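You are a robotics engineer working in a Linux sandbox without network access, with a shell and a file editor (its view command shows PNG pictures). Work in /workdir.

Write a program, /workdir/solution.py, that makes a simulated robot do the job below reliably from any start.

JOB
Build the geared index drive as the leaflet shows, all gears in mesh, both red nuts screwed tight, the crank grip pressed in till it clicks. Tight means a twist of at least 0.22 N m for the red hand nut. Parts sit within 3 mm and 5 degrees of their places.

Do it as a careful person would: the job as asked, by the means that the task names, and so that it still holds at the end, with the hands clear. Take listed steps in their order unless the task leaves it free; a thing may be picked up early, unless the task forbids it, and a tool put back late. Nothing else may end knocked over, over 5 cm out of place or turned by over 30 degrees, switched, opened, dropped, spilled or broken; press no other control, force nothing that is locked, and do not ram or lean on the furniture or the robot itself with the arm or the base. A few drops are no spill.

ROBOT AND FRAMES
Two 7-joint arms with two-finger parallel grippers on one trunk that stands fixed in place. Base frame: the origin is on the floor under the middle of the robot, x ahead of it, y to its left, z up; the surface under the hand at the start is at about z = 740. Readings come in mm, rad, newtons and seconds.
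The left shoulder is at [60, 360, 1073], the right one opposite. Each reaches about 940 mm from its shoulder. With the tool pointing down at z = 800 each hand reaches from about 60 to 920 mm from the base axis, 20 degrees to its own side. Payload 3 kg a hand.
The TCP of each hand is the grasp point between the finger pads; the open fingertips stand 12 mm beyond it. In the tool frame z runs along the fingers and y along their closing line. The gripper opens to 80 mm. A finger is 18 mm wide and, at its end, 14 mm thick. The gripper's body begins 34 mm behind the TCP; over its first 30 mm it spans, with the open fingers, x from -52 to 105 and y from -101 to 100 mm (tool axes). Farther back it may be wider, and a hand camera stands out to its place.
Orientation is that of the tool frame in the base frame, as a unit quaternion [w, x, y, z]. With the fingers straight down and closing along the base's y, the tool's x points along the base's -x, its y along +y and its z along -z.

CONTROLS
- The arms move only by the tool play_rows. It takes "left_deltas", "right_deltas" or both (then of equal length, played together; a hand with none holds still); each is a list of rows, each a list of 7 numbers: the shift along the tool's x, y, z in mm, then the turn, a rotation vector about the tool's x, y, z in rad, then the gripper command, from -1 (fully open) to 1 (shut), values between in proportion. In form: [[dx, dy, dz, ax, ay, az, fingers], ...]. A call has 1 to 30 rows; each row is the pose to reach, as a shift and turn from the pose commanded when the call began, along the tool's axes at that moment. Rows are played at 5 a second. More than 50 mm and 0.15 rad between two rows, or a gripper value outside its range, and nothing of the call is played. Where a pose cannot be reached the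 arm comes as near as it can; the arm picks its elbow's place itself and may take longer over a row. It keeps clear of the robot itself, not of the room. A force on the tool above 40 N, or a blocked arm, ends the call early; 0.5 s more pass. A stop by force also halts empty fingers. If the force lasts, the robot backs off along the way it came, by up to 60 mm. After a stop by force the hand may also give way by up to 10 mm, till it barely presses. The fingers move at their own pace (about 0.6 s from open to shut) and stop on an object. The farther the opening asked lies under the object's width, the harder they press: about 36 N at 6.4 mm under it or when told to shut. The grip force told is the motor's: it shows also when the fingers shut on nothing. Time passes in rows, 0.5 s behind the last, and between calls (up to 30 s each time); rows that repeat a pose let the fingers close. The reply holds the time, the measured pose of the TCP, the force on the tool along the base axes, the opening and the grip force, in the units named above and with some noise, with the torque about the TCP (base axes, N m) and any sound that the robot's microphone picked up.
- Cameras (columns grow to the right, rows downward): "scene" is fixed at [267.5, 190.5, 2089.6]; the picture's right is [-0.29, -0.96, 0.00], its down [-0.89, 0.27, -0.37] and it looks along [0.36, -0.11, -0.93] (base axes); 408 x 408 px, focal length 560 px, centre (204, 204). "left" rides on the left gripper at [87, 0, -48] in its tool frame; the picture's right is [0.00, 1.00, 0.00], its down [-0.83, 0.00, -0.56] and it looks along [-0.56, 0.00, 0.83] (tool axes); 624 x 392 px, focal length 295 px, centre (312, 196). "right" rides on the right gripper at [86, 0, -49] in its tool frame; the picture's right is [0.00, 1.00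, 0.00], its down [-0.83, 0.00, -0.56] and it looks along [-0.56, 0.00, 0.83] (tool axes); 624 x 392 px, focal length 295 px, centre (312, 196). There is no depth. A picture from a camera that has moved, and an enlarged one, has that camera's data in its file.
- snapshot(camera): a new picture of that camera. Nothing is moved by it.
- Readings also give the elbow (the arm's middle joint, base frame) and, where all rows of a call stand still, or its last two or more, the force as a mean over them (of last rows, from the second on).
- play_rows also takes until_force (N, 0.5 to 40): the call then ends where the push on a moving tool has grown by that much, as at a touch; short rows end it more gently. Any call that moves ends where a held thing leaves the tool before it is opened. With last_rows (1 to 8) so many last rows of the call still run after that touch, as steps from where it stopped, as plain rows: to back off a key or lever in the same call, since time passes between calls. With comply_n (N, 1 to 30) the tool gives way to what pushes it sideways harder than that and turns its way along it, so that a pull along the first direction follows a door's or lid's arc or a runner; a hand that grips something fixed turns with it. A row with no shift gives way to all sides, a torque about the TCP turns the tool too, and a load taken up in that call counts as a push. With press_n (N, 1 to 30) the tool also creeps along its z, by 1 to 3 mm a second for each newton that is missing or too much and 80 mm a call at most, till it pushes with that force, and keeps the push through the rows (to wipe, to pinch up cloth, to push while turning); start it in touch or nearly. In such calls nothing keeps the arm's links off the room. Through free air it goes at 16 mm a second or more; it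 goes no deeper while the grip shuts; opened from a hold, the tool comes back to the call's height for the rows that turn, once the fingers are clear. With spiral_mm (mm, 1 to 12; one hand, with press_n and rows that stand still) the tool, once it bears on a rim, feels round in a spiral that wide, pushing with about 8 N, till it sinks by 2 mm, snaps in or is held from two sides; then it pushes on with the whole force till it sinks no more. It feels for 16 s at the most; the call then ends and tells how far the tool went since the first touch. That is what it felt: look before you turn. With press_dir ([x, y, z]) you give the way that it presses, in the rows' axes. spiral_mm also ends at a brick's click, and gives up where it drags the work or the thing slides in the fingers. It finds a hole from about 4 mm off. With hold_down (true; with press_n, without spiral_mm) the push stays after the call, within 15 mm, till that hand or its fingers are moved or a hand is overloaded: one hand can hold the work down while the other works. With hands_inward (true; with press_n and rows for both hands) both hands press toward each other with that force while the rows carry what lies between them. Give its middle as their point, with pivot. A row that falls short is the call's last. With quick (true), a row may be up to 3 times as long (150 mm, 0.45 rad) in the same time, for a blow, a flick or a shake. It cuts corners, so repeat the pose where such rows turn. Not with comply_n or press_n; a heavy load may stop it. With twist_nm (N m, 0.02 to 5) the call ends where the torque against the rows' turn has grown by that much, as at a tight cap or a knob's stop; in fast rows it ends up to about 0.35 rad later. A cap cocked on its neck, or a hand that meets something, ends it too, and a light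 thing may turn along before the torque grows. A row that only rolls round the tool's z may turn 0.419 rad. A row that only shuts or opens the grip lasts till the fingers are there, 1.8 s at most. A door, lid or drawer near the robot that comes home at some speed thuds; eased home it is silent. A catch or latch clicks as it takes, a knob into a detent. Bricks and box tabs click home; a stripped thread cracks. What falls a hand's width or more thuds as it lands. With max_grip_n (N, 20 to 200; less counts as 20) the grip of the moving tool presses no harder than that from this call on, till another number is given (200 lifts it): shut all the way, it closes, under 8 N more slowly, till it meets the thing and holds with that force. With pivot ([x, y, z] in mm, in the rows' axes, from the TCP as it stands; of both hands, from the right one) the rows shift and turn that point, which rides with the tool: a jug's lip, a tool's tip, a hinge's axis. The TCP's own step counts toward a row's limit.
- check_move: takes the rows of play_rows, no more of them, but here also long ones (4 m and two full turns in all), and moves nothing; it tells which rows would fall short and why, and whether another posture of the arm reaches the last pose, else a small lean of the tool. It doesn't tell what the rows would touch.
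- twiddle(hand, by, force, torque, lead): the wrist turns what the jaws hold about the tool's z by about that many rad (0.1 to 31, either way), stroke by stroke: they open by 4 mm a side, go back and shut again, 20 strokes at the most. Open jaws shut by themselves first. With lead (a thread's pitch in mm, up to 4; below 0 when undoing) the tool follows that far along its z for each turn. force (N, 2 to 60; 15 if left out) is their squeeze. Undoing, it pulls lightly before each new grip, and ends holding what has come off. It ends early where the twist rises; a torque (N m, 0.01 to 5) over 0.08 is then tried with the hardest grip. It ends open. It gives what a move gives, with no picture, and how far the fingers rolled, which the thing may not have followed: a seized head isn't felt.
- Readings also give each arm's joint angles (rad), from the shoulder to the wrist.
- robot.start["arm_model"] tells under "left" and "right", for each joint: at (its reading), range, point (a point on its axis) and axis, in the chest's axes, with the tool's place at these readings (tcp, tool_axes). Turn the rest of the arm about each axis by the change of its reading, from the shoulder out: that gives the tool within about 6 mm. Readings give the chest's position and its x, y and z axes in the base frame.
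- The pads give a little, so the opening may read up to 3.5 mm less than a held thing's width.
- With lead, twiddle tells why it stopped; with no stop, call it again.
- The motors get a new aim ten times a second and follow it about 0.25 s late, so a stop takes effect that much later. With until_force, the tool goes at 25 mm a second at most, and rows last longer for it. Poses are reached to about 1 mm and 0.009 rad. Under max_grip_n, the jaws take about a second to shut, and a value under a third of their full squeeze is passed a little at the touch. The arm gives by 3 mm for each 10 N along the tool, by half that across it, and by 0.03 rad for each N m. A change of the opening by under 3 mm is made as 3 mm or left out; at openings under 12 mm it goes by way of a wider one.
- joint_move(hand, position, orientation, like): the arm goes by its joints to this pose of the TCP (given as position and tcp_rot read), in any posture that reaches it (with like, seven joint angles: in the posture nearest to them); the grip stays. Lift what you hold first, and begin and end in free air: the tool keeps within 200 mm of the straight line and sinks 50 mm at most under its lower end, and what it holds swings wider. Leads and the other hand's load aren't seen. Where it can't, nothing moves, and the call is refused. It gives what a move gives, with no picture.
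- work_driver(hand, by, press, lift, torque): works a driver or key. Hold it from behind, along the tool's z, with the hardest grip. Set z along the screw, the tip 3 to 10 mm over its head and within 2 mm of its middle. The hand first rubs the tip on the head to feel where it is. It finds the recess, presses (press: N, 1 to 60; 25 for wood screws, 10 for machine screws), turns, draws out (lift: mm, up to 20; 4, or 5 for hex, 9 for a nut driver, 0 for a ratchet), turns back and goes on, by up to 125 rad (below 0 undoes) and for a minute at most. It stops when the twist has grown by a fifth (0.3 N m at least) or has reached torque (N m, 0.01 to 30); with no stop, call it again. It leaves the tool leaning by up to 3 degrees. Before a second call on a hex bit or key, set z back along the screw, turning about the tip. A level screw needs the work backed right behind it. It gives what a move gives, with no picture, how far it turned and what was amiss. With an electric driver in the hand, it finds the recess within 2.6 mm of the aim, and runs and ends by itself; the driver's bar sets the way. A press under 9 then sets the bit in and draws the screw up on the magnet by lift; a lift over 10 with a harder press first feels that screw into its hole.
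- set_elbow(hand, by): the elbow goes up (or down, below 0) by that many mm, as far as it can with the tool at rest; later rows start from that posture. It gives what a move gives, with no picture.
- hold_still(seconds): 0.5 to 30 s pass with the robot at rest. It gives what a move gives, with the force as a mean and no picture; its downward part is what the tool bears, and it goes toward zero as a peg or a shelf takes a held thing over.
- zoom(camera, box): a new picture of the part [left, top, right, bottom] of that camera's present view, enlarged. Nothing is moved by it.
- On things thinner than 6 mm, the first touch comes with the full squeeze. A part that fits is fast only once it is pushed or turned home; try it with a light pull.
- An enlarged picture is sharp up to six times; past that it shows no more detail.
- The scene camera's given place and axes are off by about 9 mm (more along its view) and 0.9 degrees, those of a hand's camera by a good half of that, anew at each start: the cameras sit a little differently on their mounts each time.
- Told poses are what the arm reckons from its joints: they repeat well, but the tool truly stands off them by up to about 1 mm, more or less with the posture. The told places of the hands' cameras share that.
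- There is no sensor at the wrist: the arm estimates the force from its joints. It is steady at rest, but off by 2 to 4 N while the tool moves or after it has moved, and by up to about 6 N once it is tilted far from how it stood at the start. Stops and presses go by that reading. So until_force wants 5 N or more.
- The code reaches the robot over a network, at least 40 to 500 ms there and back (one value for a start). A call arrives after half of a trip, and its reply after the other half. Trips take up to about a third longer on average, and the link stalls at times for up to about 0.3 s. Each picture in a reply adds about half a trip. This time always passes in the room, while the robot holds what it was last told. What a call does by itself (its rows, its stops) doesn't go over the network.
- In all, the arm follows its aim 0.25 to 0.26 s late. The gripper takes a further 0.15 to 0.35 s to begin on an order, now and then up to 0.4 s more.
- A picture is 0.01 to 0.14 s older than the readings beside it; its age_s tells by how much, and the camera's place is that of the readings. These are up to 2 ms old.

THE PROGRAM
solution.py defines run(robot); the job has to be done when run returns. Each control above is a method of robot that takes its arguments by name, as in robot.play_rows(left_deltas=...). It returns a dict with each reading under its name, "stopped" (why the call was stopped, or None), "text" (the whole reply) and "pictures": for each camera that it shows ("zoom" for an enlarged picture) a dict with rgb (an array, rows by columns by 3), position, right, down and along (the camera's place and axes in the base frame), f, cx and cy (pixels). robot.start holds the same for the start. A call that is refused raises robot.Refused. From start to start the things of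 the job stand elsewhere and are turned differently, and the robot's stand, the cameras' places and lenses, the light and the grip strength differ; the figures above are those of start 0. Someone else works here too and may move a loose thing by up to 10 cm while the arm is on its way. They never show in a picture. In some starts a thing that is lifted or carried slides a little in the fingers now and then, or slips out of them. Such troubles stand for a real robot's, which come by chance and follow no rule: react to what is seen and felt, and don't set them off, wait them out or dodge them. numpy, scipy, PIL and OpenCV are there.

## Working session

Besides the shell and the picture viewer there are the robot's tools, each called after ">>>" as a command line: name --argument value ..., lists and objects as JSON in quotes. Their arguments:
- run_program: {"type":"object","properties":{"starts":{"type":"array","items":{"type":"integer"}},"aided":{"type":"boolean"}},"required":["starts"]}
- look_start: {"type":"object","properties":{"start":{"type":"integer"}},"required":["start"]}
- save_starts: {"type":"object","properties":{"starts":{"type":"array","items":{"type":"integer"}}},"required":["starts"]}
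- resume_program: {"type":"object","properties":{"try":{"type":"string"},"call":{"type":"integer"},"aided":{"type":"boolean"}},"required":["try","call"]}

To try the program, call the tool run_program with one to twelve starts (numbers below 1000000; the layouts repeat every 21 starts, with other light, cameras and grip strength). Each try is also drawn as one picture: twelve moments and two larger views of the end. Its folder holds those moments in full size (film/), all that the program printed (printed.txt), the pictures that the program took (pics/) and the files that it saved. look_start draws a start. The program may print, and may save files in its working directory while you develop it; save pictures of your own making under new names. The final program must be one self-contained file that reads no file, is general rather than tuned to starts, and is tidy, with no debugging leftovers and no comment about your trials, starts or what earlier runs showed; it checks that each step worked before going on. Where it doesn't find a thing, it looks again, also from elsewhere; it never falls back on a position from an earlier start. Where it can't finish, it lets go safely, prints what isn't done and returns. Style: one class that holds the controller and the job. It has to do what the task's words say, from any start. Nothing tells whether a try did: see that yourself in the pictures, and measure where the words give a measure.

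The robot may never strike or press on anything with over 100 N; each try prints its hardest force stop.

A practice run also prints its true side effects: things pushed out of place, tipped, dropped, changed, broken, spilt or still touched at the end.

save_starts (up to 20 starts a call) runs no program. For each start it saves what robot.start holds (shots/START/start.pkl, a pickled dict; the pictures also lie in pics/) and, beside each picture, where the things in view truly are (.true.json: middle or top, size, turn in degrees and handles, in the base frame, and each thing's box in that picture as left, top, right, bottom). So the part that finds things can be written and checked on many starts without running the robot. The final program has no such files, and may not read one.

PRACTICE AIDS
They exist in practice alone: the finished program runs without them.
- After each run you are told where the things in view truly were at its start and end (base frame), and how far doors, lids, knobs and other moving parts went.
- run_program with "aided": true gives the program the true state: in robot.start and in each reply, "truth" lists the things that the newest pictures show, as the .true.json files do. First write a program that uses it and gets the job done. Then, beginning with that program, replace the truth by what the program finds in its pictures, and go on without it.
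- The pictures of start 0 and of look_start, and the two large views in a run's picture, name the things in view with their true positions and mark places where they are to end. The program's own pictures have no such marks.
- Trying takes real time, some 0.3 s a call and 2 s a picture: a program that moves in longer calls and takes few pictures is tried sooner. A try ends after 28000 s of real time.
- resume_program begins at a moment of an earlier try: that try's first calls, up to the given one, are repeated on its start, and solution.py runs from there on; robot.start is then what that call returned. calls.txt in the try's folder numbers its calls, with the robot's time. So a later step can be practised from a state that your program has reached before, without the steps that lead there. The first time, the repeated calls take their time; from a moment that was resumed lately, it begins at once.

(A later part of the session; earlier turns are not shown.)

```bash
cd /workdir && sed -n 860,1202p job.py
```

```text
        self.let_go(hand)
        if leans(rest):
            self.lose(part)
        else:
            part.pose = flat(*part.pose[:2, 3], self.bench_level(), yaw_of(part.pose))

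    def ferry(self, part):
        """Move a loose part to a free place, and stand it up if it has fallen over."""
        either_way = part.sort.name in TWO_FACED and lean_of(part.pose) > 1
        poses = [part.pose, flipped(part.sort, part.pose)][:1 + either_way]
        plans = [(*plan, pose) for pose in poses if (plan := self.ferry_plan(part, pose))]
        if not plans:
            for other in self.loose(part):
                if (norm(other.pose[:3, 3] - part.pose[:3, 3]) < 150 and self.ferry_plan(other, other.pose)
                        and self.ferry_plan(part, part.pose, self.obstacles(part, other))):
                    return self.ferry(other)
            raise RuntimeError(f"the {part.sort.name} can't be taken where it lies")
        _, option, part.pose = min(plans, key=lambda plan: plan[0])
        self.note("ferry", part.sort.name, _, option.cost, option.hand, option.tilt, part.pose @ option.hold)  #DBG
        self.pick(part, option)
        self.put_down(part.hand)

    def make_room(self):
        """Move those parts away from the base that the drive would hem in by the time they are needed."""
        for count, part in enumerate(self.parts):
            if part.pose is not None and part.sort is not BRIDGE:
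                built = [apply(self.base @ flat(*p.pin[:2], p.level), p.sort.cloud) for p in self.parts[:count]]
                cloud = np.vstack(built + [self.obstacles(*self.parts[:count + 1])])
                if not self.pickups(part, part.pose, cloud) and self.ferry_plan(part, part.pose):
                    self.ferry(part)

    def slide_plan(self, part, cloud):
        """The shortest way to slide the bridge to where it can be taken by its middle: hand, hold and poses."""
        start, way, body = part.pose, part.sort.grasps[0], bounds(part.sort)
        low = cloud[cloud[:, 2] < self.bench_level() + 16]
        presses = []
        for hand, tilt, spot, angle in product(SIDE, (16, 24, 32, 40, 46), (0, 40, -40, 85, -85, 103, -103), (90, -90)):
            hold = tool_pose((spot, 0, part.sort.height), np.radians(angle), -np.radians(tilt)) @ frame((9, 0, -FINGERTIP))
            if self.reaches(hand, start @ hold, 12) and self.hand_gap(start @ hold, SLIDE_OPENING, cloud) > 4:
                presses.append((hand, hold))
        holds = [hold_pose(way, angle) for angle in way.angles]
        shifts = product(range(-130, 1, 10), range(-380, 381, 20), np.radians((0, 5, -5, 10, -10, 20, -20, 35, -35)))
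        for x, y, turn in sorted(shifts, key=lambda s: np.hypot(s[0], s[1]) + 200 * abs(s[2])):
            goal = flat(*start[:3, 3] + (x, y, 0), yaw_of(start) + turn)
            if not any(self.reaches("left", goal @ hold, 16) for hold in holds) or box_gap(low, goal, body) < 4:
                continue
            if self.hand_gap(goal @ holds[0], way.width + 14, low) < 4 or not self.direct_plan(part, goal, cloud):
                continue
            for pace in (1, 2, 4):
                poses = [flat(*start[:3, 3] + (x * t ** pace, y * t, 0), yaw_of(start) + turn * t ** pace)
                         for t in np.linspace(0, 1, 29)[1:]]
                if min(box_gap(low, pose, body) for pose in poses[2:]) < 2.5:
                    continue
                for hand, hold in presses:
                    if all(self.reaches(hand, pose @ hold, 12) and self.hand_gap(pose @ hold, SLIDE_OPENING, cloud) > 4
                           for pose in poses[::-3]):
                        return hand, hold, poses
        raise RuntimeError(f"no way to slide the {part.sort.name} within reach")

    def slide(self, part):
        """The bridge lies too far off to be grasped: clear the way and draw it nearer with the fingertips."""
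        loose = [p for p in self.loose(part) if p.sort is not GRIP and self.ferry_plan(p, p.pose)]
        hand, hold, poses = self.slide_plan(part, self.obstacles(part, *loose))
        self.note("slide", hand, part.pose @ hold, "to", poses[-1])  #DBG
        for other in loose:
            cloud = apply(other.pose, other.sort.cloud)
            if (min(min(box_gap(cloud, pose, bounds(part.sort)), self.hand_gap(pose @ hold, SLIDE_OPENING, cloud))
                    for pose in poses) < 6 or not self.direct_plan(part, poses[-1], cloud)):
                self.ferry(other)
                return
        self.take_turn(hand)
        self.jaw[hand] = SLIDE_OPENING
        self.travel(hand, raised(part.pose @ hold, 40))
        self.confirm(hand, part)
        self.move(hand, raised(part.pose @ hold, 7), 15)
        self.rise(hand, -12, 2, until_force=6)
        start = self.tool(hand)
        hold = inverse(part.pose) @ start
        self.bear(hand, [inverse(start) @ pose @ hold for pose in poses], 10)
        self.note("slid", self.tool(hand), self.state[f"{hand}_contact_force"])  #DBG
        part.pose = self.tool(hand) @ inverse(hold)
        part.pose = flat(*part.pose[:2, 3], self.bench_level(), yaw_of(part.pose))
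        self.rise(hand, 90)
        self.relocate(hand, part)

    def in_place(self, part):
        """Whether a part that got away has come to rest just where it belongs."""
        off = part.pose[:3, 3] - self.seats(part)[0][:3, 3]
        return (part.sort is not GRIP and lean_of(part.pose) < 0.1 and norm(off[:2]) < 3
                and -3 < off[2] < (10 if part.sort is NUT else 2.8))

    def fittable(self, part):
        """Whether a held part can go to its place as it is held."""
        hold = inverse(part.pose)
        return ((part.sort is GRIP or hold[2, 2] < -0.9)
                and self.best_seat(part, part.hand, hold, self.opening(part.hand), self.obstacles()))

    def fetch(self, part):
        """Get the part into a hand that can fit it, by way of the bench if need be."""
        for _ in range(16):
            if part.fitted or part.hand and self.fittable(part):
                return
            held = [p for p in self.parts if p.hand]
            lost = [p for p in self.parts if p.pose is None and (p is part or p.last_seen is not None)]
            on_base = [p for p in self.loose(part)
                       if self.ground(p.pose[:3, 3]) == self.base[2, 3] and self.ferry_plan(p, p.pose)]
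            if held:
                self.put_down(held[0].hand)
            elif lost:
                self.search(lost[0])
            elif on_base:
                self.ferry(on_base[0])
            elif self.in_place(part):
                part.pose, part.fitted = inverse(self.base) @ part.pose, True
            elif plan := self.direct_plan(part, part.pose):
                self.note("direct", part.sort.name, plan[0], plan[1].hand, plan[1].tilt, part.pose @ plan[1].hold)  #DBG
                self.pick(part, plan[1])
            elif part.sort is BRIDGE and not leans(part.pose) and part.pose[2, 3] < self.bench_level() + 4:
                self.slide(part)
            else:
                self.ferry(part)
        raise RuntimeError(f"the {part.sort.name} couldn't be brought within reach")

    def marks(self, part):
        """Groups of world points on what the part goes onto."""
        if part.sort.name in SQUARE_FITS:
            mate = part.mate
            ring = mate.sort.solids[-1].holes[1] if part.sort is GRIP else mate.sort.solids[-1].outline
            ring = 1.3 * (ring - ring.mean(0)) + ring.mean(0)
            return [apply(self.pose_of(mate), np.c_[ring, np.full(4, mate.sort.height + 0.5)])]
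        return [apply(self.base, [(x + dx, y + dy, top - dz) for dx, dy in circle(6)[::8] for dz in (0, 10)])
                for x, y, top in ((LEFT_STUD, RIGHT_STUD) if part.sort is BRIDGE else (part.pin,))]

    def sight(self, hand, part, over):
        """From near the pose over, where the held part doesn't hide it, measure the place that it goes to."""
        marks, cloud, options = self.marks(part), self.obstacles(), []
        for back, side, up in product((0, 25, 50, 75), (0, 40, -40, 75, -75), (20, 45, 75)):
            tool = flat(*apply(flat(0, 0, 0, heading(over)), (back, side, up))) @ over
            if self.reaches(hand, tool, 15) and self.gap(hand, tool, cloud) > 10:
                camera = self.screened([self.camera_at(hand, tool)], BASE)[0]
                seen = in_sight(camera, np.vstack(marks), 15).mean()
                options.append((norm(np.array([back, side, up])) / 400 - seen * len(marks), tool))
        if not options:
            raise RuntimeError("no place to look from")
        self.travel(hand, min(options, key=lambda option: option[0])[1])
        views = [self.look(hand, marks[0])] if part.sort.name in SQUARE_FITS else self.measure_base(hand, marks)
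        if part.mate and self.measure_fitted(part.mate, views) < 0.45 and part.sort.name in SQUARE_FITS:
            raise RuntimeError(f"the {part.mate.sort.name} doesn't show clearly")

    def aim(self, hand, part):
        """Where the tool must be with the held part in its place, and how far short of that it must stop."""
        best = self.best_seat(part, hand, inverse(part.pose), self.opening(hand), self.obstacles())
        if best is None:
            raise RuntimeError(f"the {part.sort.name} can't be fitted as it is held")
        return best[1] @ inverse(part.pose), best[2]

    def height_over(self, hand, goal):
        return self.tool(hand)[2, 3] - goal[2, 3]

    def insert(self, hand, part):
        """Line the held part up over its place and lower it as far as it goes; returns the tool's pose at the seat."""
        entry = self.entry(part)
        clear = max(entry, 76 - part.level if part.sort.radius > 40 else 0)
        self.sight(hand, part, raised(self.aim(hand, part)[0], clear))
        self.travel(hand, raised(self.aim(hand, part)[0], clear + 17))
        if not self.measure_hold(hand):
            raise RuntimeError(f"the {part.sort.name} doesn't show clearly in the fingers")
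        goal, short = self.aim(hand, part)
        self.move(hand, raised(goal, clear + 12), 15)
        self.close_in(hand, goal, (entry + 7, entry + 4.5, entry + 2.5))
        self.note("lined up", self.tool(hand)[:3, 3] - goal[:3, 3], np.degrees(turn_of(self.tool(hand) @ inverse(goal))), "short", short)  #DBG
        enough = {"nut": 9, "crank grip": 6.5}.get(part.sort.name, short + 4)
        for attempt in range(5):
            if attempt or not self.rise(hand, -6, 1, until_force=7):
                self.rise(hand, (short or -1) - self.height_over(hand, goal), 2.5, until_force=9)
            self.note("lowered", self.tool(hand)[:3, 3] - goal[:3, 3], self.state[f"{hand}_contact_force"], self.state[f"{hand}_moment"])  #DBG
            if self.height_over(hand, goal) > enough and attempt < 4:
                self.ease_in(hand, part, goal, attempt)
            if self.height_over(hand, goal) < enough:
                return goal
        self.rise(hand, entry + 25 - self.height_over(hand, goal), 5)
        raise RuntimeError(f"the {part.sort.name} didn't go down")

    def ease_in(self, hand, part, goal, attempt):
        """Turn a gear that stands on its mate's teeth; else, under a light push, feel round or turn to and fro."""
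        height, axis = self.height_over(hand, goal), part.pose @ frame((-13 if part.sort is ARM else 0, 0, 0))
        if part.sort.name in ("crank gear", "index gear") and height < 15:
            turn = flat(0, 0, 0, part.sort.pitch * (0.12, -0.12, 0.3, -0.3)[attempt])
            self.rise(hand, 15 - height, 2)
            self.move(hand, raised(goal @ axis @ turn @ inverse(axis), 15), 2)
        elif attempt % 2 == 0 and (part.sort.name in SQUARE_FITS or height > self.entry(part) - 5):
            self.bear(hand, [np.eye(4)] * 3, 8, spiral_mm=3)
        else:
            swing = min(0.09, (0.6 if part.sort is BRIDGE else 4) / part.sort.radius)
            turns = swing * np.sin(np.linspace(0, 4 * np.pi, 21)[1:]) * np.linspace(0.4, 1.1, 20)
            self.bear(hand, [axis @ flat(0, 0, 0, a) @ inverse(axis) for a in turns], 6)
        self.note("eased", attempt, self.tool(hand)[:3, 3] - goal[:3, 3], self.tool(hand), self.state[f"{hand}_contact_force"])  #DBG

    def inspect(self, hand, part):
        """See that a part just let go of has come to rest in its place."""
        part.pose = flat(*part.pose[:2, 3], part.level, yaw_of(part.pose))
        for attempt in range(3):
            if attempt:
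                self.view_of(hand, apply(self.pose_of(part), part.sort.middle), 200, (0, 0.3, -1.0)[attempt])
            share = self.measure_fitted(part, [self.look(hand, apply(self.pose_of(part), part.sort.cloud))], 2)
            seated = share > 0.45 and abs(part.pose[2, 3] - part.level) < 2.8
            part.pose[2, 3] = part.level
            if seated:
                return
        self.lose(part)
        raise RuntimeError(f"the {part.sort.name} isn't seated")

    def screw(self, part):
        """Take the nut squarely where it sits on its stud, and run it down till it takes the torque on the bridge."""
        way, seat = NUT.grasps[0], self.base @ flat(*part.pin[:2], part.level, yaw_of(part.pose))
        options = [(hand, seat @ hold_pose(way, angle)) for hand, angle in product(SIDE, way.angles)]
        hand, goal = min(options, key=lambda o: self.strain(*o, 9) + 5 * (o[0] != self.active) + 99 * (not self.reaches(*o)))
        height = part.pose[2, 3] - part.level
        self.take_turn(hand)
        self.jaw[hand] = way.width + 13.0
        self.travel(hand, raised(goal, height + 35))
        self.close_in(hand, goal, (height + 18, height + 8, height), until_force=9)
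        tight = False
        for _ in range(8):
            reply = self.call("twiddle", hand=hand, by=31, force=15, torque=NUT_TORQUE, lead=THREAD_PITCH)
            self.note("twiddled", self.tool(hand), self.height_over(hand, goal), self.opening(hand), reply[f"{hand}_contact_force"], reply[f"{hand}_moment"])  #DBG
            height, why = self.height_over(hand, goal), reply["stopped"] or ""
            resists = "torque asked" in why
            tight, gone = resists and height < 2.5, "nothing" in why or height < -4
            if tight or gone:
                break
            if resists:
                self.call("twiddle", hand=hand, by=-2, force=15, torque=2 * NUT_TORQUE, lead=-THREAD_PITCH)
        part.pose = flat(*part.pin[:2], part.level + max(0, height), heading(self.tool(hand)) - yaw_of(self.base))
        self.set_jaws(hand, 48)
        self.rise(hand, 35, 10)
        if gone:
            self.lose(part)
        if not tight:
            raise RuntimeError("the nut didn't get tight")

    def press(self, hand, part, goal):
        """Rock the grip in under a growing push till it clicks, since the arm tips and jams a straight push."""
        hinge = inverse(self.tool(hand)) @ self.pose_of(part.mate)
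        for force, rock in ((13, 4), (16, 5), (20, 6), (25, 6), (30, 7), (30, 7)):
            turns = np.radians(rock) * np.array([0, 0, 0.35, 0.7, 1, 1, 0.7, 0.35, 0, 0, -0.25, 0, 0])
            reply = self.bear(hand, [hinge @ frame(turn=(0, a, 0)) @ inverse(hinge) for a in turns], force)
            self.note("pressed", force, self.tool(hand), self.height_over(hand, goal), reply[f"{hand}_contact_force"])  #DBG
            if reply.get("heard") and ("snap" in reply["heard"] or "click" in reply["heard"]):
                self.rise(hand, 0.3 * force, 2)
                self.move(hand, raised(goal, -1), 2)
                self.let_go(hand, True)
                return
        self.rise(hand, 45, 3)
        raise RuntimeError("the crank grip didn't click")

    def level_crank(self, hand):
        """Seat the crank arm again with the fingertips, as pressing the grip leaves it wedged aslant."""
        grip = self.parts[-1]
        for _ in range(3):
            arm = self.pose_of(grip.mate)
            spot = min((arm @ tool_pose((-20, 0, ARM.height + FINGERTIP), yaw) for yaw in (0, np.pi)),
                       key=lambda tool: abs(self.roll(hand, tool)[0]))
            self.jaw[hand] = 0.0
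            self.travel(hand, raised(spot, 55))
            self.move(hand, raised(spot, 9), 10)
            self.move(hand, raised(spot, -3), 2, until_force=8)
            self.note("tip", self.height_over(hand, spot), self.state[f"{hand}_contact_force"])  #DBG
            if self.height_over(hand, spot) > 2:
                self.bear(hand, [np.eye(4)] * 6, 12)
            self.move(hand, frame(2 * arm[:3, 0]) @ self.tool(hand), 1)
            self.rise(hand, 6, 0.7)
            self.rise(hand, 50)
            self.view_of(hand, apply(self.pose_of(grip), GRIP.middle), 200, yaw_of(arm) - np.pi / 2, np.radians(-25))
            grip.pose = inverse(self.base) @ self.seats(grip)[0]
            views = self.screened([self.look(hand, apply(self.pose_of(grip), GRIP.cloud))], grip)
            pose, share = fit_pose(views, GRIP, self.pose_of(grip), (1.5, 1.5, 1, 0.06, 0.06, 0), (4, 3, 2, 1, 0.6, 0.5))
            self.note("lean", share, pose, "local", inverse(self.base) @ pose, views=views, sort=GRIP)  #DBG
            if share > 0.6 and lean_of(pose) < np.radians(4.5):
                return
        raise RuntimeError("the crank doesn't stand upright")

    def fit(self, part):
        """One step of the leaflet, checked."""
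        self.fetch(part)
        if hand := part.hand:
            goal = self.insert(hand, part)
            if part.sort is GRIP:
                self.press(hand, part, goal)
            else:
                self.let_go(hand, True, max(35, self.entry(part) - self.height_over(hand, goal)))
        if part.sort is NUT:
            self.screw(part)
        if part.sort is GRIP:
            self.level_crank("left")
        else:
            self.inspect(self.active, part)
        part.done = True

    def persist(self, step, *arguments, tries=10):
        """Do a step, and again after each trouble; returns whether it worked."""
        for attempt in range(tries):
            try:
                self.recover(attempt)
                step(*arguments)
                return True
            except Exception as trouble:
                self.note("" if isinstance(trouble, RuntimeError) else traceback.format_exc())  #DBG
                print(f"Trouble: {trouble}")
        return False

    def recover(self, attempt):
        """After trouble: lift low hands clear, and now and then take a fresh grasp and a fresh look round."""
        for hand in SIDE if attempt else ():
            low = self.bench_level() + 150 - self.tool(hand)[2, 3]
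            if low > 0 and self.spare_reach(hand, raised(self.tool(hand), low)) > 5:
                self.rise(hand, low, 8)
            if attempt % 2 == 0 and self.held(hand) and self.held(hand).sort is not GRIP:
                self.put_down(hand)
        if attempt % 3 == 2 and self.bench is not None:
            self.refresh([view for hand in SIDE if not self.held(hand) for view in self.view_side(hand)])

    def stand_back(self):
        """Put down whatever is still held and take both hands clear."""
        for hand in SIDE:
            if self.held(hand):
                self.put_down(hand)
            self.park(hand)

    def build(self, first=0, last=99):
        for part in self.parts[first:last]:
            if not self.persist(self.fit, part):
                return
            self.checkpoint(part)  #DBG

    def run(self):
        if self.bench is not None or self.persist(self.survey, tries=3):
            self.checkpoint(None)  #DBG
            self.persist(self.make_room, tries=1)
            self.build(sum(part.done for part in self.parts))
        self.persist(self.stand_back, tries=3)
        missing = [part.sort.name for part in self.parts if not part.done]
        print("Not done: " + ", ".join(missing) if missing else "The drive is built.")
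```

```bash
cd /workdir && cat vis.py
```

```text
from itertools import product
from types import SimpleNamespace

import cv2
import numpy as np
from scipy.ndimage import maximum_filter1d
from scipy.optimize import least_squares
from scipy.spatial.transform import Rotation

# ---------------------------------------------------------------- poses (4 x 4, mm)

def frame(at=(0, 0, 0), turn=(0, 0, 0)):
    """Pose from a position and a rotation vector."""
    pose = np.eye(4)
    pose[:3, :3] = cv2.Rodrigues(np.array(turn, float))[0]
    pose[:3, 3] = at
    return pose


def flat(x, y, z, yaw=0.0):
    """Upright pose, turned by yaw about the vertical."""
    return frame((x, y, z), (0, 0, yaw))


def inverse(pose):
    out = np.eye(4)
    out[:3, :3] = pose[:3, :3].T
    out[:3, 3] = -pose[:3, :3].T @ pose[:3, 3]
    return out


def apply(pose, points):
    return np.asarray(points, float) @ pose[:3, :3].T + pose[:3, 3]


def turn_of(pose):
    return Rotation.from_matrix(pose[:3, :3]).as_rotvec()


def yaw_of(pose):
    return np.arctan2(pose[1, 0], pose[0, 0])


def lean_of(pose):
    return np.arccos(np.clip(pose[2, 2], -1, 1))


def wrap(angle, period=2 * np.pi):
    return (angle + period / 2) % period - period / 2


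def norm(vector):
    return np.linalg.norm(vector, axis=-1)


# ---------------------------------------------------------------- shapes

def circle(radius, at=(0, 0)):
    a = np.linspace(0, 2 * np.pi, 48, endpoint=False)
    return np.c_[np.cos(a), np.sin(a)] * radius + at


def oblong(length, width, at=(0, 0)):
    return np.array([[1, 1], [-1, 1], [-1, -1], [1, -1]]) * [length / 2, width / 2] + at


def prism(outline, low, high, holes=(), rims=(0, 1), sides=True):
    """An outline drawn up from low to high; rims and sides name the edges that show."""
    origin = outline.min(0) - 1
    cell = max(0.2, np.ptp(outline, axis=0).max() / 700)
    size = np.ceil((outline.max(0) + 1 - origin) / cell).astype(int)
    mask = np.zeros(size[::-1], np.uint8)
    for ring, value in [(outline, 1)] + [(hole, 0) for hole in holes]:
        cv2.fillPoly(mask, [np.round((ring - origin) / cell * 16).astype(np.int32)], value, shift=4)
    mask = cv2.erode(mask, np.ones((3, 3), np.uint8), iterations=2)
    return SimpleNamespace(outline=outline, holes=list(holes), low=low, high=high, rims=rims, sides=sides,
                           origin=origin, cell=cell, mask=mask, profile=None)


def turned(profile):
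    """A shape turned from (z, radius) points: discs to hide what is behind it, and the profile for its outline."""
    discs = [prism(circle(min(a[1], b[1])), a[0], b[0], rims=(), sides=False)
             for a, b in zip(profile, profile[1:]) if b[0] - a[0] > 2]
    discs[0].profile = np.array(profile, float)
    return discs


def silhouette(profile, eye, step):
    """Points and tangents on the outline of a turned shape."""
    lengths = np.r_[0, np.cumsum(norm(np.diff(profile, axis=0)))]
    z, radii = (np.interp(np.union1d(lengths, np.arange(step / 2, lengths[-1], step)), lengths, v) for v in profile.T)
    rings = np.outer(radii, np.exp(1j * np.linspace(0, 2 * np.pi, max(24, int(60 / step)), endpoint=False)))
    mesh = np.dstack([rings.real, rings.imag, z[:, None] + 0 * rings.real])
    up, around = np.diff(mesh, axis=0), np.roll(mesh, -1, 1) - mesh
    facing = (np.cross(around[:-1] + around[1:], up) * (eye - mesh[:-1])).sum(2) > 0
    sides, rims = facing != np.roll(facing, 1, 1), facing[1:] != facing[:-1]
    tangents = np.vstack([up[sides], around[1:-1][rims]])
    return np.vstack([(mesh[:-1] + up / 2)[sides], (mesh + around / 2)[1:-1][rims]]), tangents / norm(tangents)[:, None]


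def ring_samples(ring, step):
    """Evenly spaced points and tangents round a closed line."""
    sides = np.roll(ring, -1, 0) - ring
    lengths = norm(sides)
    ends = np.cumsum(lengths)
    count = max(16, int(ends[-1] / step))
    along = (np.arange(count) + 0.5) * ends[-1] / count
    i = np.searchsorted(ends, along)
    tangents = sides[i] / lengths[i, None]
    return ring[i] + tangents * (along - ends[i] + lengths[i])[:, None], tangents


def edges_of(solids, eye, step):
    """Points and tangents on the edges of a shape, as seen from eye (in the shape's frame)."""
    points, tangents = [], []
    for solid in solids:
        if solid.profile is not None:
            p, t = silhouette(solid.profile, eye, step)
            points.append(p)
            tangents.append(t)
        for rim in solid.rims:
            for ring in [solid.outline] + solid.holes:
                p, t = ring_samples(ring, step)
                points.append(np.c_[p, np.full(len(p), (solid.low, solid.high)[rim])])
                tangents.append(np.c_[t, np.zeros(len(t))])
        if not solid.sides:
            continue
        feet = solid.outline
        if len(feet) > 4:
            sides, rays = np.roll(feet, -1, 0) - feet, eye[:2] - feet
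            facing = sides[:, 0] * rays[:, 1] > sides[:, 1] * rays[:, 0]
            feet = feet[facing != np.roll(facing, 1)]
        z = np.arange(solid.low + step, solid.high - step / 2, step)
        for foot in feet:
            points.append(np.c_[np.tile(foot, (len(z), 1)), z])
            tangents.append(np.tile([0., 0, 1], (len(z), 1)))
    return np.vstack(points), np.vstack(tangents)


def hidden(points, eye, solids):
    """Which points have one of the solids between them and the eye (all in the solids' frame)."""
    rays = eye - points
    rays[np.abs(rays) < 1e-6] = 1e-6
    out = np.zeros(len(points), bool)
    for solid in solids:
        a = (np.r_[solid.origin, solid.low + 0.3] - points) / rays
        b = (np.r_[solid.outline.max(0), solid.high - 0.3] - points) / rays
        enter = np.minimum(a, b).max(1).clip(0, None)
        leave = np.maximum(a, b).min(1).clip(None, 1)
        i = np.flatnonzero((leave > enter) & ~out)
        t = enter[i, None] + (leave - enter)[i, None] * np.linspace(0, 1, 24)
        cells = np.rint((points[i, None, :2] + t[..., None] * rays[i, None, :2] - solid.origin) / solid.cell).astype(int)
        rows, columns = solid.mask.shape
        out[i] = solid.mask[cells[..., 1].clip(0, rows - 1), cells[..., 0].clip(0, columns - 1)].any(1)
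    return out


# ---------------------------------------------------------------- pictures

def make_view(picture, mount=np.eye(4), blockers=()):
    """A picture with its camera's told pose, its corrected pose and what may hide things in it."""
    told = np.eye(4)
    axes = np.c_[picture["right"], picture["down"], picture["along"]]
    told[:3, :3] = Rotation.from_matrix(axes).as_matrix()
    told[:3, 3] = picture["position"]
    image = cv2.GaussianBlur(picture["rgb"].astype(np.float32), (0, 0), 0.8)
    return SimpleNamespace(image=image, told=told, pose=told @ mount, f=picture["f"], blockers=list(blockers),
                           centre=np.array([picture["cx"], picture["cy"]]) - 0.5, size=np.array(image.shape[1::-1]))


def project(view, points):
    local = apply(inverse(view.pose), points)
    return view.centre + view.f * local[..., :2] / local[..., 2:].clip(1, None)


def sample(image, pixels):
    pixels = np.ascontiguousarray(pixels, np.float32)
    return cv2.remap(image, pixels, None, cv2.INTER_LINEAR, borderMode=cv2.BORDER_REPLICATE)


def in_sight(view, points, margin=4):
    """Which world points lie inside the picture with nothing known in front of them."""
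    pixels = project(view, points)
    seen = np.all((pixels > margin) & (pixels < view.size - 1 - margin), axis=1)
    for solids, pose in view.blockers:
        back = inverse(pose)
        seen[seen] = ~hidden(apply(back, points[seen]), apply(back, view.pose[:3, 3]), solids)
    return seen


def visible_edges(view, solids, pose, spacing=5):
    """The shape's edge points that the view shows, their pixels and normals, and which run across the shape's x."""
    eye = apply(inverse(pose), view.pose[:3, 3])
    points, tangents = edges_of(solids, eye, max(0.6, spacing * norm(eye) / view.f))
    seen = in_sight(view, apply(pose, points))
    seen[seen] = ~hidden(points[seen], eye, solids)
    points, tangents = points[seen], tangents[seen]
    pixels = project(view, apply(pose, points))
    along = project(view, apply(pose, points + 0.1 * tangents)) - pixels
    along /= norm(along)[:, None] + 1e-9
    return points, pixels, np.c_[-along[:, 1], along[:, 0]], np.abs(tangents[:, 1]) > 0.6


def edge_profiles(view, pixels, normals, reach):
    """Contrast across each edge point, in whole pixels out to reach on either side."""
    steps = np.arange(-reach - 1, reach + 2)
    line = pixels[:, None] + normals[:, None] * steps[:, None]
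    side = normals[:, None, ::-1] * [1.2, -1.2]
    colour = (sample(view.image, line - side) + sample(view.image, line) + sample(view.image, line + side)) / 3
    return norm(colour[:, 2:] - colour[:, :-2]) / np.sqrt(colour[:, 1:-1].mean(2) + 40)


def nearest_edges(view, pixels, normals, reach):
    """Offset to the likeliest picture edge along each normal, and a weight that is 0 where none shows."""
    contrast = edge_profiles(view, pixels, normals, reach + 1)
    before, middle, after = contrast[:, :-2], contrast[:, 1:-1], contrast[:, 2:]
    steps = np.arange(-reach, reach + 1)
    merit = np.sqrt(middle) * ((middle >= before) & (middle > after)) * np.exp(-(steps / reach) ** 2)
    rows, i = np.arange(len(pixels)), merit.argmax(1)
    a, b, c = before[rows, i], middle[rows, i], after[rows, i]
    offsets = steps[i] + (0.5 * (a - c) / np.minimum(a - 2 * b + c, -1e-6)).clip(-0.5, 0.5)
    return offsets, ((b - 0.3) / 0.9).clip(0, 1) * (merit[rows, i] > 0)


def edge_field(image):
    """The direction of the edge at each pixel as a doubled angle (cosine, sine), fading where the edge is weak."""
    gx, gy = (cv2.Sobel(image, cv2.CV_32F, *d, scale=0.25) for d in ((1, 0), (0, 1)))
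    doubled = ((gx + 1j * gy) ** 2).sum(2)
    strength = np.sqrt(np.abs(doubled) / (image.mean(2) + 40))
    doubled *= np.minimum(1, strength / 1.5) / (np.abs(doubled) + 1e-6)
    return np.float32(np.dstack([doubled.real, doubled.imag]))


def likely_poses(view, solids, poses, shifts, count):
    """Of all the poses, each moved by all the shifts, those whose edges suit the picture best."""
    scale = min(1.0, 1.5 * norm(poses[0][:3, 3] - view.pose[:3, 3]) / view.f)
    small = cv2.resize(view.image, None, fx=scale, fy=scale, interpolation=cv2.INTER_AREA)
    field = cv2.GaussianBlur(edge_field(small), (0, 0), 0.8)
    found = []
    for pose in poses:
        points, _, normals, _ = visible_edges(view, solids, pose, 2 / scale)
        if len(points) > 8:
            pixels = (project(view, apply(pose, points) + shifts[:, None]) + 0.5) * scale - 0.5
            scores = ((sample(field, pixels) @ [1, 1j]) * (normals @ [1, -1j]) ** 2).real.sum(1) / (len(points) + 20)
            found.append((scores.max(), frame(shifts[scores.argmax()]) @ pose))
    return [pose for _, pose in sorted(found, key=lambda f: -f[0])[:count]]


def fit_edges(views, solids, model, spread, reaches):
    """Fit parameters so that the shape's edges lie on those in the views.

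    model(x, view) gives the shape's pose in that view; x starts at zero, within about spread.
    reaches are the search widths of the rounds in mm. Returns x and the share of edges that were met,
    in which those along and those across the shape count alike.
    """
    spread = np.array(spread, float)
    x = np.zeros(len(spread))
    share = 0.0
    for reach in reaches:
        slopes, rows = [], []
        for view in views:
            pose = model(x, view)
            points, pixels, normals, across = visible_edges(view, solids, pose)
            if len(points) < 8:
                continue
            world = apply(pose, points)
            per_mm = view.f / np.median(apply(inverse(view.pose), world)[:, 2])
            width = int(np.clip(round(reach * per_mm), 2, 60))
            offsets, weight = nearest_edges(view, pixels, normals, width)
            moved = [project(view, apply(model(x + d, view), points)) - pixels for d in np.diag(spread * 1e-3)]
            slopes.append(np.array([(m * normals).sum(1) * 1e3 for m in moved]).T)
            rows.append([offsets, weight, np.full(len(points), 0.3 * width), across])
        if not slopes:
            return x, 0.0
        slope, (miss, weight, scale, across) = np.vstack(slopes), np.hstack(rows)
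        step = np.zeros(len(x))
        for _ in range(6):
            w = weight / (1 + ((miss - slope @ step) / scale) ** 2) ** 2 / (2 * scale) ** 2
            step = np.linalg.solve((slope.T * w) @ slope + np.eye(len(x)), slope.T @ (w * miss) - x / spread)
        x = x + step * spread
        met = (np.abs(miss - slope @ step) < 1.6 * scale) * np.minimum(1, 2 * weight)
        share = np.sqrt(np.prod([met[across == side].sum() / (np.sum(across == side) + 1) for side in (0, 1)]))
    return x, share
```

```bash
cd /workdir && cat parts.py stray.py
```

```text
# ---------------------------------------------------------------- the kit

def gear(teeth, holes=()):
    """A module 4 gear wheel with a tooth on its x axis."""
    flank = np.array([(-5.1, 2.65), (-2.5, 2.75), (0, 2.45), (2, 1.8), (3.6, 1.0)]) + [2 * teeth, 0]
    tooth = np.vstack([flank * [1, -1], flank[::-1]]) @ [1, 1j]
    ring = np.concatenate([tooth * np.exp(2j * np.pi * k / teeth) for k in range(teeth)])
    return prism(np.c_[ring.real, ring.imag], 0, 12, holes, sides=False)


def lobed():
    a = np.linspace(0, 2 * np.pi, 72, endpoint=False)
    return np.c_[np.cos(a), np.sin(a)] * (16.45 + 1.95 * np.cos(6 * a))[:, None]


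def ring_mark(radius, z, at=(0, 0)):
    return prism(circle(radius, at), z - 0.1, z, rims=(1,), sides=False)


def surface_points(solids, step=4.0):
    """Points over a shape's sides and tops, for keeping clear of it."""
    points = []
    for solid in solids:
        ring = ring_samples(solid.outline, step)[0]
        for z in np.linspace(solid.low, solid.high, int((solid.high - solid.low) / 7) + 2):
            points.append(np.c_[ring, np.full(len(ring), z)])
        stride = int(2 * step / solid.cell)
        top = np.argwhere(solid.mask[::stride, ::stride])[:, ::-1] * stride * solid.cell + solid.origin
        points.append(np.c_[top, np.full(len(top), solid.high)])
    return np.vstack(points)


def grasp(width, floor, middle, step=None, first=0.0):
    """Jaws across width, with their tips at height floor and their hold about height middle.

    The closing line lies at first plus any multiple of step degrees (any way if None).
    """
    angles = np.radians(first + np.arange(0, 360, step or 15))
    return SimpleNamespace(width=width, floor=floor, middle=middle, angles=angles)


def kind(name, solids, face, colour, folds, grasps=()):
    """A sort of thing. face indexes the solid whose top is looked for; it looks the same in folds turns (0: round)."""
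    cloud = surface_points(solids)
    corners = len(solids[face].outline)
    pitch = 2 * np.pi / (corners // 10 if corners > 100 else max(2, folds))
    height, radius = max(solid.high for solid in solids), norm(cloud[:, :2]).max()
    return SimpleNamespace(name=name, solids=solids, face=solids[face], colour=np.array(colour), folds=folds,
                           pitch=pitch, grasps=grasps, cloud=cloud, height=height, radius=radius,
                           middle=np.array([0, 0, height / 2]), extent=np.hypot(radius, height / 2))


# Pins of the base, from the middle of its top: x, y, height.
LEFT_STUD, MIDDLE_AXLE, INDEX_AXLE, RIGHT_STUD = (-112, 20, 72), (-45, 20, 52), (39, 20, 52), (118, 20, 72)
CRANK_AXLE = (-81, -42.35, 44)
PINS = LEFT_STUD, MIDDLE_AXLE, INDEX_AXLE, RIGHT_STUD, CRANK_AXLE
BASE_HEIGHT, BOARD_HEIGHT = 18.0, 9.0
BORE = circle(4.2)

# Colours are log(R/G), log(B/G) and log brightness, each less the bench top's.
BASE = kind("base", [prism(oblong(315.9, 206.3), -18, -6.2, sides=False),
                     prism(oblong(289.4, 179.7), -6.2, -0.5, rims=(1,), sides=False)]
            + [prism(circle(4, pin[:2]), 0, pin[2] - 1) for pin in PINS]
            + [ring_mark(3, pin[2], pin[:2]) for pin in PINS], 0, (0.26, -0.45, 0.45), 1)
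BOARD = kind("peg board", [prism(oblong(195, 125), 0, BOARD_HEIGHT)], 0, (0.3, -0.44, 0.08), 2)
BOARD.cloud = np.vstack([BOARD.cloud, list(product((-63, -57, -3, 3, 57, 63), (-35, -30, 30, 35), (16, 23)))])
WHITE_SPACER = kind("white spacer", [prism(circle(11.93), 0, 8, [BORE])], 0, (0.18, -0.18, 0.62), 0,
                    [grasp(24, 2, 5)])
BLUE_SPACER = kind("blue spacer", [prism(circle(11.93), 0, 21, [BORE])], 0, (-0.27, 0.27, -0.16), 0,
                   [grasp(24, 6, 13)])
MIDDLE_GEAR = kind("middle gear", [gear(24), prism(oblong(17.8, 17.8), 12, 24, [BORE])],
                   0, (0.27, -0.54, 0.3), 4, [grasp(18, 13.5, 19, 90)])
CRANK_GEAR = kind("crank gear", [gear(12), prism(circle(12.95), 12, 28),
                                 prism(oblong(17.8, 17.8), 28, 40, [BORE])],
                  0, (0.56, -0.55, -0.14), 4, [grasp(18, 29.5, 35, 90), grasp(26, 14, 21), grasp(54, 2.2, 7, 30, 15)])
PINION = kind("pinion", [gear(12, [oblong(18.8, 18.8)])], 0, (0.45, -0.39, -0.41), 4,
              [grasp(54, 2.2, 7, 30, 15)])
INDEX_GEAR = kind("index gear", [gear(30), prism(circle(14.95), 12, 23.5, [BORE])]
                  + [prism(apply(flat(0, 0, 0, k * np.pi / 3), np.c_[oblong(14.8, 3.7, (42, 0)), np.zeros(4)])[:, :2],
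                           11.9, 12, rims=(1,), sides=False) for k in range(6)],
                  0, (0.23, -0.37, 0.45), 6, [grasp(30, 13.5, 18.5)])
PILLAR = kind("pillar", [prism(circle(9.95), 0, 45, [circle(4.4)])], 0, (0.38, -0.47, 0.2), 0,
              [grasp(20, 31, 38)])
BRIDGE = kind("bridge", [prism(oblong(261.5, 27.8), 0.3, 12, [circle(4.5, (x, 0)) for x in (-115, -48, 36, 115)])],
              0, (0.56, -0.51, -0.05), 1, [grasp(28, 2.2, 7, 180, 90)])
NUT = kind("nut", [prism(circle(9.1), 0, 6.6, rims=(0,)), prism(lobed(), 6.6, 18.4), ring_mark(5.5, 19)],
           1, (0.97, -0.34, -0.12), 6, [grasp(33, 4, 12, 60, 30)])
ARM = kind("crank arm", [prism(oblong(57.8, 31.8), 0, 12, [oblong(18.9, 18.9, (-13, 0)), oblong(8.6, 8.6, (17, 0))])],
           0, (0.25, -0.39, 0.38), 1, [grasp(32, 2.2, 7, 180, 90), grasp(58, 2.2, 7, 180)])
GRIP = kind("crank grip", turned([(0, 0), (0, 3.1), (0.8, 3.9), (10, 3.9), (10, 8), (13.9, 8), (19.1, 10.45),
                                  (38.9, 10.45), (40.5, 9.3), (42, 6.2), (42, 0)])
            + [prism(circle(10.2), 38.5, 40, rims=(), sides=False)], -1, (0.4, -0.35, -0.62), 0, [grasp(21, 24, 31)])

SQUARE_FITS = "pinion", "crank arm", "crank grip"
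SLEEVES = "white spacer", "blue spacer", "pillar"
ON_BOARD = *SLEEVES, "crank grip"
TWO_FACED = *SLEEVES, "pinion", "bridge", "crank arm"
BROAD = "middle gear", "index gear", "bridge"

# The greatest lean in degrees from which a part rights itself, then the leans at which it stays lying.
RESTING = {"white spacer": (45, 90), "blue spacer": (30, 90), "pillar": (10, 90), "nut": (26, 41, 90, 180),
           "crank gear": (48, 125), "crank grip": (10, 90)}


# ---------------------------------------------------------------- finding things

def tones(image):
    logs = np.log(image + 6)
    return np.dstack([logs[..., 0] - logs[..., 1], logs[..., 2] - logs[..., 1], np.log(image.mean(2) + 6)])


def bench_tones(view):
    """The view's colours measured against those of the blue bench top."""
    colours = tones(view.image)
    blueness = colours[..., 1] - colours[..., 0]
    return colours - np.median(colours[blueness > np.percentile(blueness, 97) - 0.25], axis=0)


def is_bench(colours):
    return (np.abs(colours[..., 1] - colours[..., 0]) < 0.3) & (colours[..., 2] > -1.0)


def likeness(colours, colour):
    return np.exp(-0.5 * (((colours - colour) / [0.11, 0.11, 0.35]) ** 2).sum(-1))


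def plan_view(view, z, cell):
    """A level grid of world points at height z under the view, their pixels, and which are in the picture."""
    eye, along = view.pose[:3, 3], view.pose[:3, 2]
    centre = eye + along * (z - eye[2]) / along[2]
    steps = np.arange(-1, 1, cell / (1.1 * (eye[2] - z) + 40)) * (1.1 * (eye[2] - z) + 40)
    points = np.stack([*np.meshgrid(centre[0] + steps, centre[1] + steps), np.full((len(steps),) * 2, z)], -1)
    pixels = project(view, points)
    inside = np.all((pixels > 1) & (pixels < view.size - 2), axis=-1)
    return points, pixels, inside


def candidates(view, sort, level, count=4):
    """Likely upright poses of a thing whose origin is at height level, by its top's outline and colour."""
    cell = 1.2 if sort.radius < 70 else 2.0
    face = sort.face
    points, pixels, inside = plan_view(view, level + face.high, cell)
    layers = np.dstack([edge_field(sample(view.image, pixels)), likeness(sample(bench_tones(view), pixels), sort.colour)])
    layers = cv2.GaussianBlur(np.float32(layers * inside[..., None]), (0, 0), 0.8)
    rim, tangents = (np.vstack(v) @ [1, 1j] for v in zip(*(ring_samples(r, cell) for r in [face.outline] + face.holes)))
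    stride = max(1, int(cell / face.cell))
    top = (np.argwhere(face.mask[::stride, ::stride])[:, ::-1] * stride * face.cell + face.origin) @ [1, 1j]
    half = int(np.abs(rim).max() / cell) + 2
    yaws = np.arange(0, sort.pitch, 1.6 / half) if sort.folds else [0.0]
    best, best_yaw = np.full(inside.shape, -9.0), np.zeros(inside.shape)
    for yaw in yaws:
        turn = np.exp(1j * yaw)
        pattern = np.zeros((2 * half + 1, 2 * half + 1, 3), np.float32)
        normals = -(tangents * turn) ** 2
        for layer, spots, values in ((0, rim, normals.real), (1, rim, normals.imag), (2, top, 0.6)):
            spots = spots * turn / cell + half * (1 + 1j)
            np.add.at(pattern[..., layer], (np.rint(spots.imag).astype(int), np.rint(spots.real).astype(int)),
                      values / len(spots))
        score = np.pad(cv2.matchTemplate(layers, pattern, cv2.TM_CCORR), half)
        best_yaw[score > best] = yaw
        best = np.maximum(best, score)
    found = []
    for _ in range(count):
        row, column = np.unravel_index(best.argmax(), best.shape)
        if best[row, column] < 0.45:
            break
        found.append(flat(*points[row, column, :2], level, best_yaw[row, column]))
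        cv2.circle(best, (int(column), int(row)), min(half, 15), -9, -1)
    return found


def top_likeness(view, sort, pose):
    """How well the colour of the thing's top, where it shows, suits its sort."""
    face = sort.face
    stride = max(1, int(np.sqrt(face.mask.sum() / 300)))
    top = np.argwhere(face.mask[::stride, ::stride])[:, ::-1] * stride * face.cell + face.origin
    top = np.c_[top, np.full(len(top), face.high)]
    top = apply(pose, top[~hidden(top, apply(inverse(pose), view.pose[:3, 3]), sort.solids)])
    top = top[in_sight(view, top)]
    if len(top) < 20:
        return 0.0
    colour = np.median(sample(bench_tones(view), project(view, top)[None])[0], axis=0)
    top_likeness.last = colour  #DBG
    return likeness(colour, sort.colour)


def fit_pose(views, sort, pose, spread, reaches):
    """Refine a pose; spread is how far it may be off along and about the world's x, y and z."""
    spread = np.array(spread, float)
    free, middle = np.flatnonzero(spread), frame(apply(pose, sort.middle))

    def model(x, view=None):
        change = np.zeros(6)
        change[free] = x
        return middle @ frame(change[:3], change[3:]) @ inverse(middle) @ pose

    x, share = fit_edges(views, sort.solids, model, spread[free], reaches)
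    return model(x), share


def fit_any_turn(views, sort, pose, spread, reaches):
    """Refine a pose, trying each turn in which the outline alone looks the same."""
    starts = product((0, 6, -6, 12, -12) if sort is BRIDGE else (0,), (0, 0.35, -0.35) if sort is NUT else (0,))
    pose, share = max((fit_pose(views, sort, pose @ flat(x, 0, 0, a), spread, reaches) for x, a in starts),
                      key=lambda fit: fit[1])
    turns = np.arange(sort.pitch, 2 * np.pi / sort.folds - 0.01, sort.pitch) if sort.folds else []
    if share < 0.4 or not len(turns):
        return pose, share
    other = max((fit_pose(views, sort, pose @ flat(0, 0, 0, a), spread, reaches[-2:]) for a in turns),
                key=lambda fit: fit[1])
    return other if other[1] > share + 0.01 else (pose, share)


def find(view, sort, level):
    """Things of this sort standing at this level in the view, as (merit, pose), the best first."""
    found = []
    for pose in candidates(view, sort, level):
        pose, share = fit_any_turn([view], sort, pose, (3, 3, 1.5, 0, 0, 0.05), (3, 2, 1.5))
        if share > 0.45 and in_sight(view, apply(pose, sort.cloud)).mean() > 0.6:
            found.append((share * top_likeness(view, sort, pose) ** 0.3, pose))
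    return sorted(found, key=lambda f: -f[0])


# ---------------------------------------------------------------- finding things that have fallen

def fill_hull(canvas, view, points, value):
    points = points[apply(inverse(view.pose), points)[:, 2] > 15]
    if len(points) > 2:
        cv2.fillConvexPoly(canvas, cv2.convexHull(np.int32(project(view, points).round())), value)


def corners_of(solid):
    return np.vstack([np.c_[solid.outline, np.full(len(solid.outline), z)] for z in (solid.low, solid.high)])


def signs_of(view, sort, top, leaflet):
    """Per pixel, from -1 to 1, how much it is like this sort and unlike the known things; 0 where there's no telling.

    top and leaflet are points that outline the bench top and the leaflet.
    """
    owner, plain = np.zeros(view.size[::-1], np.uint8), [1]
    fill_hull(owner, view, top, 1)
    fill_hull(owner, view, leaflet, 0)
    solids = [(solid, pose) for solids, pose in view.blockers for solid in solids]
    for i, (solid, pose) in enumerate(sorted(solids, key=lambda s: apply(s[1], (0, 0, s[0].high))[2]), 2):
        fill_hull(owner, view, apply(pose, corners_of(solid)), 0 if any(solid is finger for finger in view.fingers) else i)
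        plain += [i] * (solid is BASE.solids[1] or solid is BOARD.face)
    colours, unlike = bench_tones(view), np.zeros(owner.shape)
    for i in np.unique(owner):
        unlike[owner == i] = norm((colours[owner == i] - np.median(colours[owner == i], axis=0)) / [0.05, 0.07, 0.4])
    square, plain = np.ones((7, 7), np.uint8), np.isin(owner, plain)
    inner = plain & (cv2.erode(owner, square) == cv2.dilate(owner, square))
    edges = cv2.morphologyEx(norm(edge_field(view.image)) * inner, cv2.MORPH_CLOSE, np.ones((15, 15), np.uint8))
    like = np.exp(-0.5 * (((colours - sort.colour + [0, 0, 0.25]) / [0.16, 0.2, 0.7]) ** 4).sum(-1))
    odd = np.where(plain, np.maximum(unlike - 1, 2 * edges - 0.6), unlike / 3 - 1).clip(0, 1)
    signs = np.where(plain, 2 * like * odd - 1, like * (0.3 + odd) - 0.3)
    return np.float32(signs * (owner > 0))


def support(views, points, blur):
    """The views' mean sign at each world point, blurred by so many pixels."""
    total = 0
    for view in views:
        signs = np.pad(cv2.GaussianBlur(view.signs, (0, 0), blur), 1)
        pixels = (project(view, points) + 1.5).clip(0, view.size + 1).astype(int)
        total = total + signs[pixels[..., 1], pixels[..., 0]]
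    return total / len(views)


def likely_spots(views, sort, top, count):
    """Places over the bench top where the views show something of this sort, the likeliest first."""
    low, high = top.min(0), top.max(0) + [0, 0, 100]
    grid = np.stack(np.meshgrid(*(np.arange(a + 5, b, 5) for a, b in zip(low, high))), -1).reshape(-1, 3)
    merit = support(views, grid, np.clip(sort.radius / 2.5, 4, 12)) - (grid[:, 2] - low[2]) / 600
    spots = []
    while len(spots) < count and merit.max() > 0.15 / len(views):
        spots.append(grid[merit.argmax()])
        merit[norm(grid[:, :2] - spots[-1][:2]) < min(sort.radius, 40) + 10] = -9
    return spots


def patch_of(view, spot, radius, cell):
    """The part of a view round a spot at cell mm a pixel, with edge directions and signs as its layers."""
    scale = cell * view.f / norm(spot - view.pose[:3, 3])
    half = int(radius / cell)
    steps = np.arange(-half, half + 1) * scale
    middle = project(view, spot)
    pixels = np.dstack(np.meshgrid(middle[0] + steps, middle[1] + steps))
    inside = np.all((pixels > 1) & (pixels < view.size - 2), axis=-1)
    image, signs = (sample(cv2.GaussianBlur(layer, (0, 0), 0.4 * scale), pixels) for layer in (view.image, view.signs))
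    layers = cv2.GaussianBlur(np.float32(np.dstack([edge_field(image), signs]) * inside[..., None]), (0, 0), 1.0)
    return SimpleNamespace(pose=view.pose, f=view.f / scale, centre=(view.centre - middle) / scale + half,
                           size=np.array([2 * half + 1] * 2), blockers=[], layers=layers, cell=cell)


def match(patch, sort, pose, shifts):
    """How well the thing's edges and silhouette suit the patch, for each shift of the pose."""
    _, pixels, normals, _ = visible_edges(patch, sort.solids, pose, 1.5)
    if len(pixels) < 8:
        return np.zeros(len(shifts))
    pattern, cover = np.zeros(patch.layers.shape, np.float32), np.zeros(patch.size, np.uint8)
    for solid in sort.solids:
        fill_hull(cover, patch, apply(pose, corners_of(solid)), 1)
    columns, rows = np.rint(pixels).astype(int).T
    doubled = (normals @ [1, 1j]) ** 2 / (len(pixels) + 10)
    np.add.at(pattern, (rows, columns), np.c_[doubled.real, doubled.imag, np.zeros(len(pixels))])
    pattern[..., 2] = cover * 0.4 * patch.cell ** 2 / (sort.radius * (sort.radius + 1.5 * sort.height))
    left, top, width, height = cv2.boundingRect(np.uint8(pattern.any(2)))
    scores = np.pad(cv2.matchTemplate(patch.layers, pattern[top:top + height, left:left + width], cv2.TM_CCORR), 1)
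    middle = apply(pose, sort.middle)
    moved = project(patch, middle + shifts) - project(patch, middle) + [left + 1, top + 1]
    return sample(scores, moved[None])[0]


def tumbled_poses(views, sort, spot, level, count):
    """Poses of any attitude near a spot that suit the views, by a random search that narrows."""
    chance = np.random.default_rng(0)
    levers = np.array([norm(np.cross(sort.cloud - sort.middle, axis)).max() for axis in np.eye(3)])
    turns = Rotation.random(9000, random_state=0)
    turns = turns[turns.as_matrix()[:, 2, 2] > (0.9 if sort.name in BROAD else -1)][:400]
    found = [(0, frame(spot, turn) @ frame(-sort.middle)) for turn in turns.as_rotvec()]
    for keep, copies, width, cell in ((400, 1, 10 + sort.extent / 2, 2.0), (40, 6, 6, 1.4), (20, 6, 3, 1.0)):
        patches = [patch_of(view, spot, 2.5 * sort.extent + 20, cell) for view in views]
        shifts = np.array(list(product(np.arange(-width, width + 0.1, max(cell, width / 8)), repeat=3)))
        seeds, found = distinct(sort, found, keep, 2 * cell * (copies > 1)), []
        for pose, copy in product(seeds, range(copies)):
            pose = pose @ frame(sort.middle, chance.normal(0, 2 * cell / levers * (copy > 0))) @ frame(-sort.middle)
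            sunk = level - 3 - apply(pose, sort.cloud)[:, 2].min() - shifts[:, 2]
            merit = np.mean([match(patch, sort, pose, shifts) for patch in patches], axis=0) - sunk.clip(0, None) / 30
            found.append((merit.max(), frame(shifts[merit.argmax()]) @ pose))
    return distinct(sort, found, count, 3)


def distinct(sort, found, count, apart):
    """The best poses of (merit, pose) pairs that differ from each other by so many mm."""
    poses = []
    for _, pose in sorted(found, key=lambda f: -f[0]):
        pose = right_way_up(sort, pose)
        if len(poses) < count and (not apart or all(unlikeness(sort, pose, other) > apart for other in poses)):
            poses.append(pose)
    return poses


def flipped(sort, pose):
    """The thing turned over, with its main body staying where it is."""
    return pose @ frame((0, 0, sort.face.low + sort.face.high), (np.pi, 0, 0))


def right_way_up(sort, pose):
    """A thing whose two faces are alike never lies upside down."""
    return flipped(sort, pose) if sort.name in TWO_FACED and pose[2, 2] < 0 else pose


def unlikeness(sort, one, other):
    """How far apart two poses are in mm, apart from a turn about the thing's own axis if that hardly shows."""
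    ends = [(0, 0, sort.middle[2] + z) for z in (-sort.radius, sort.radius)]
    ends += [(sort.radius, 0, 0)] * (sort.folds == 1)
    return norm(apply(one, ends) - apply(other, ends)).max()


def find_tumbled(views, sort, spot, level):
    """The pose near a spot, of any attitude, that suits the views best, and the share of its edges that show."""
    spread = 4, 4, 4, *[min(0.2, 5 / sort.radius)] * 3
    fits = [fit_pose(views, sort, pose, spread, (3, 2, 1.5)) for pose in tumbled_poses(views, sort, spot, level, 8)]
    fits = [fit_any_turn(views, sort, pose, spread, (2, 1.5, 1)) for pose, _ in sorted(fits, key=lambda f: -f[1])[:3]]
    pose, share = max(fits, key=lambda fit: fit[1])
    if sort is NUT:
        other = fit_any_turn(views, sort, flipped(sort, pose), spread, (2, 1.5, 1))
        pose, share = other if other[1] > share else (pose, share)
    return right_way_up(sort, pose), share
```

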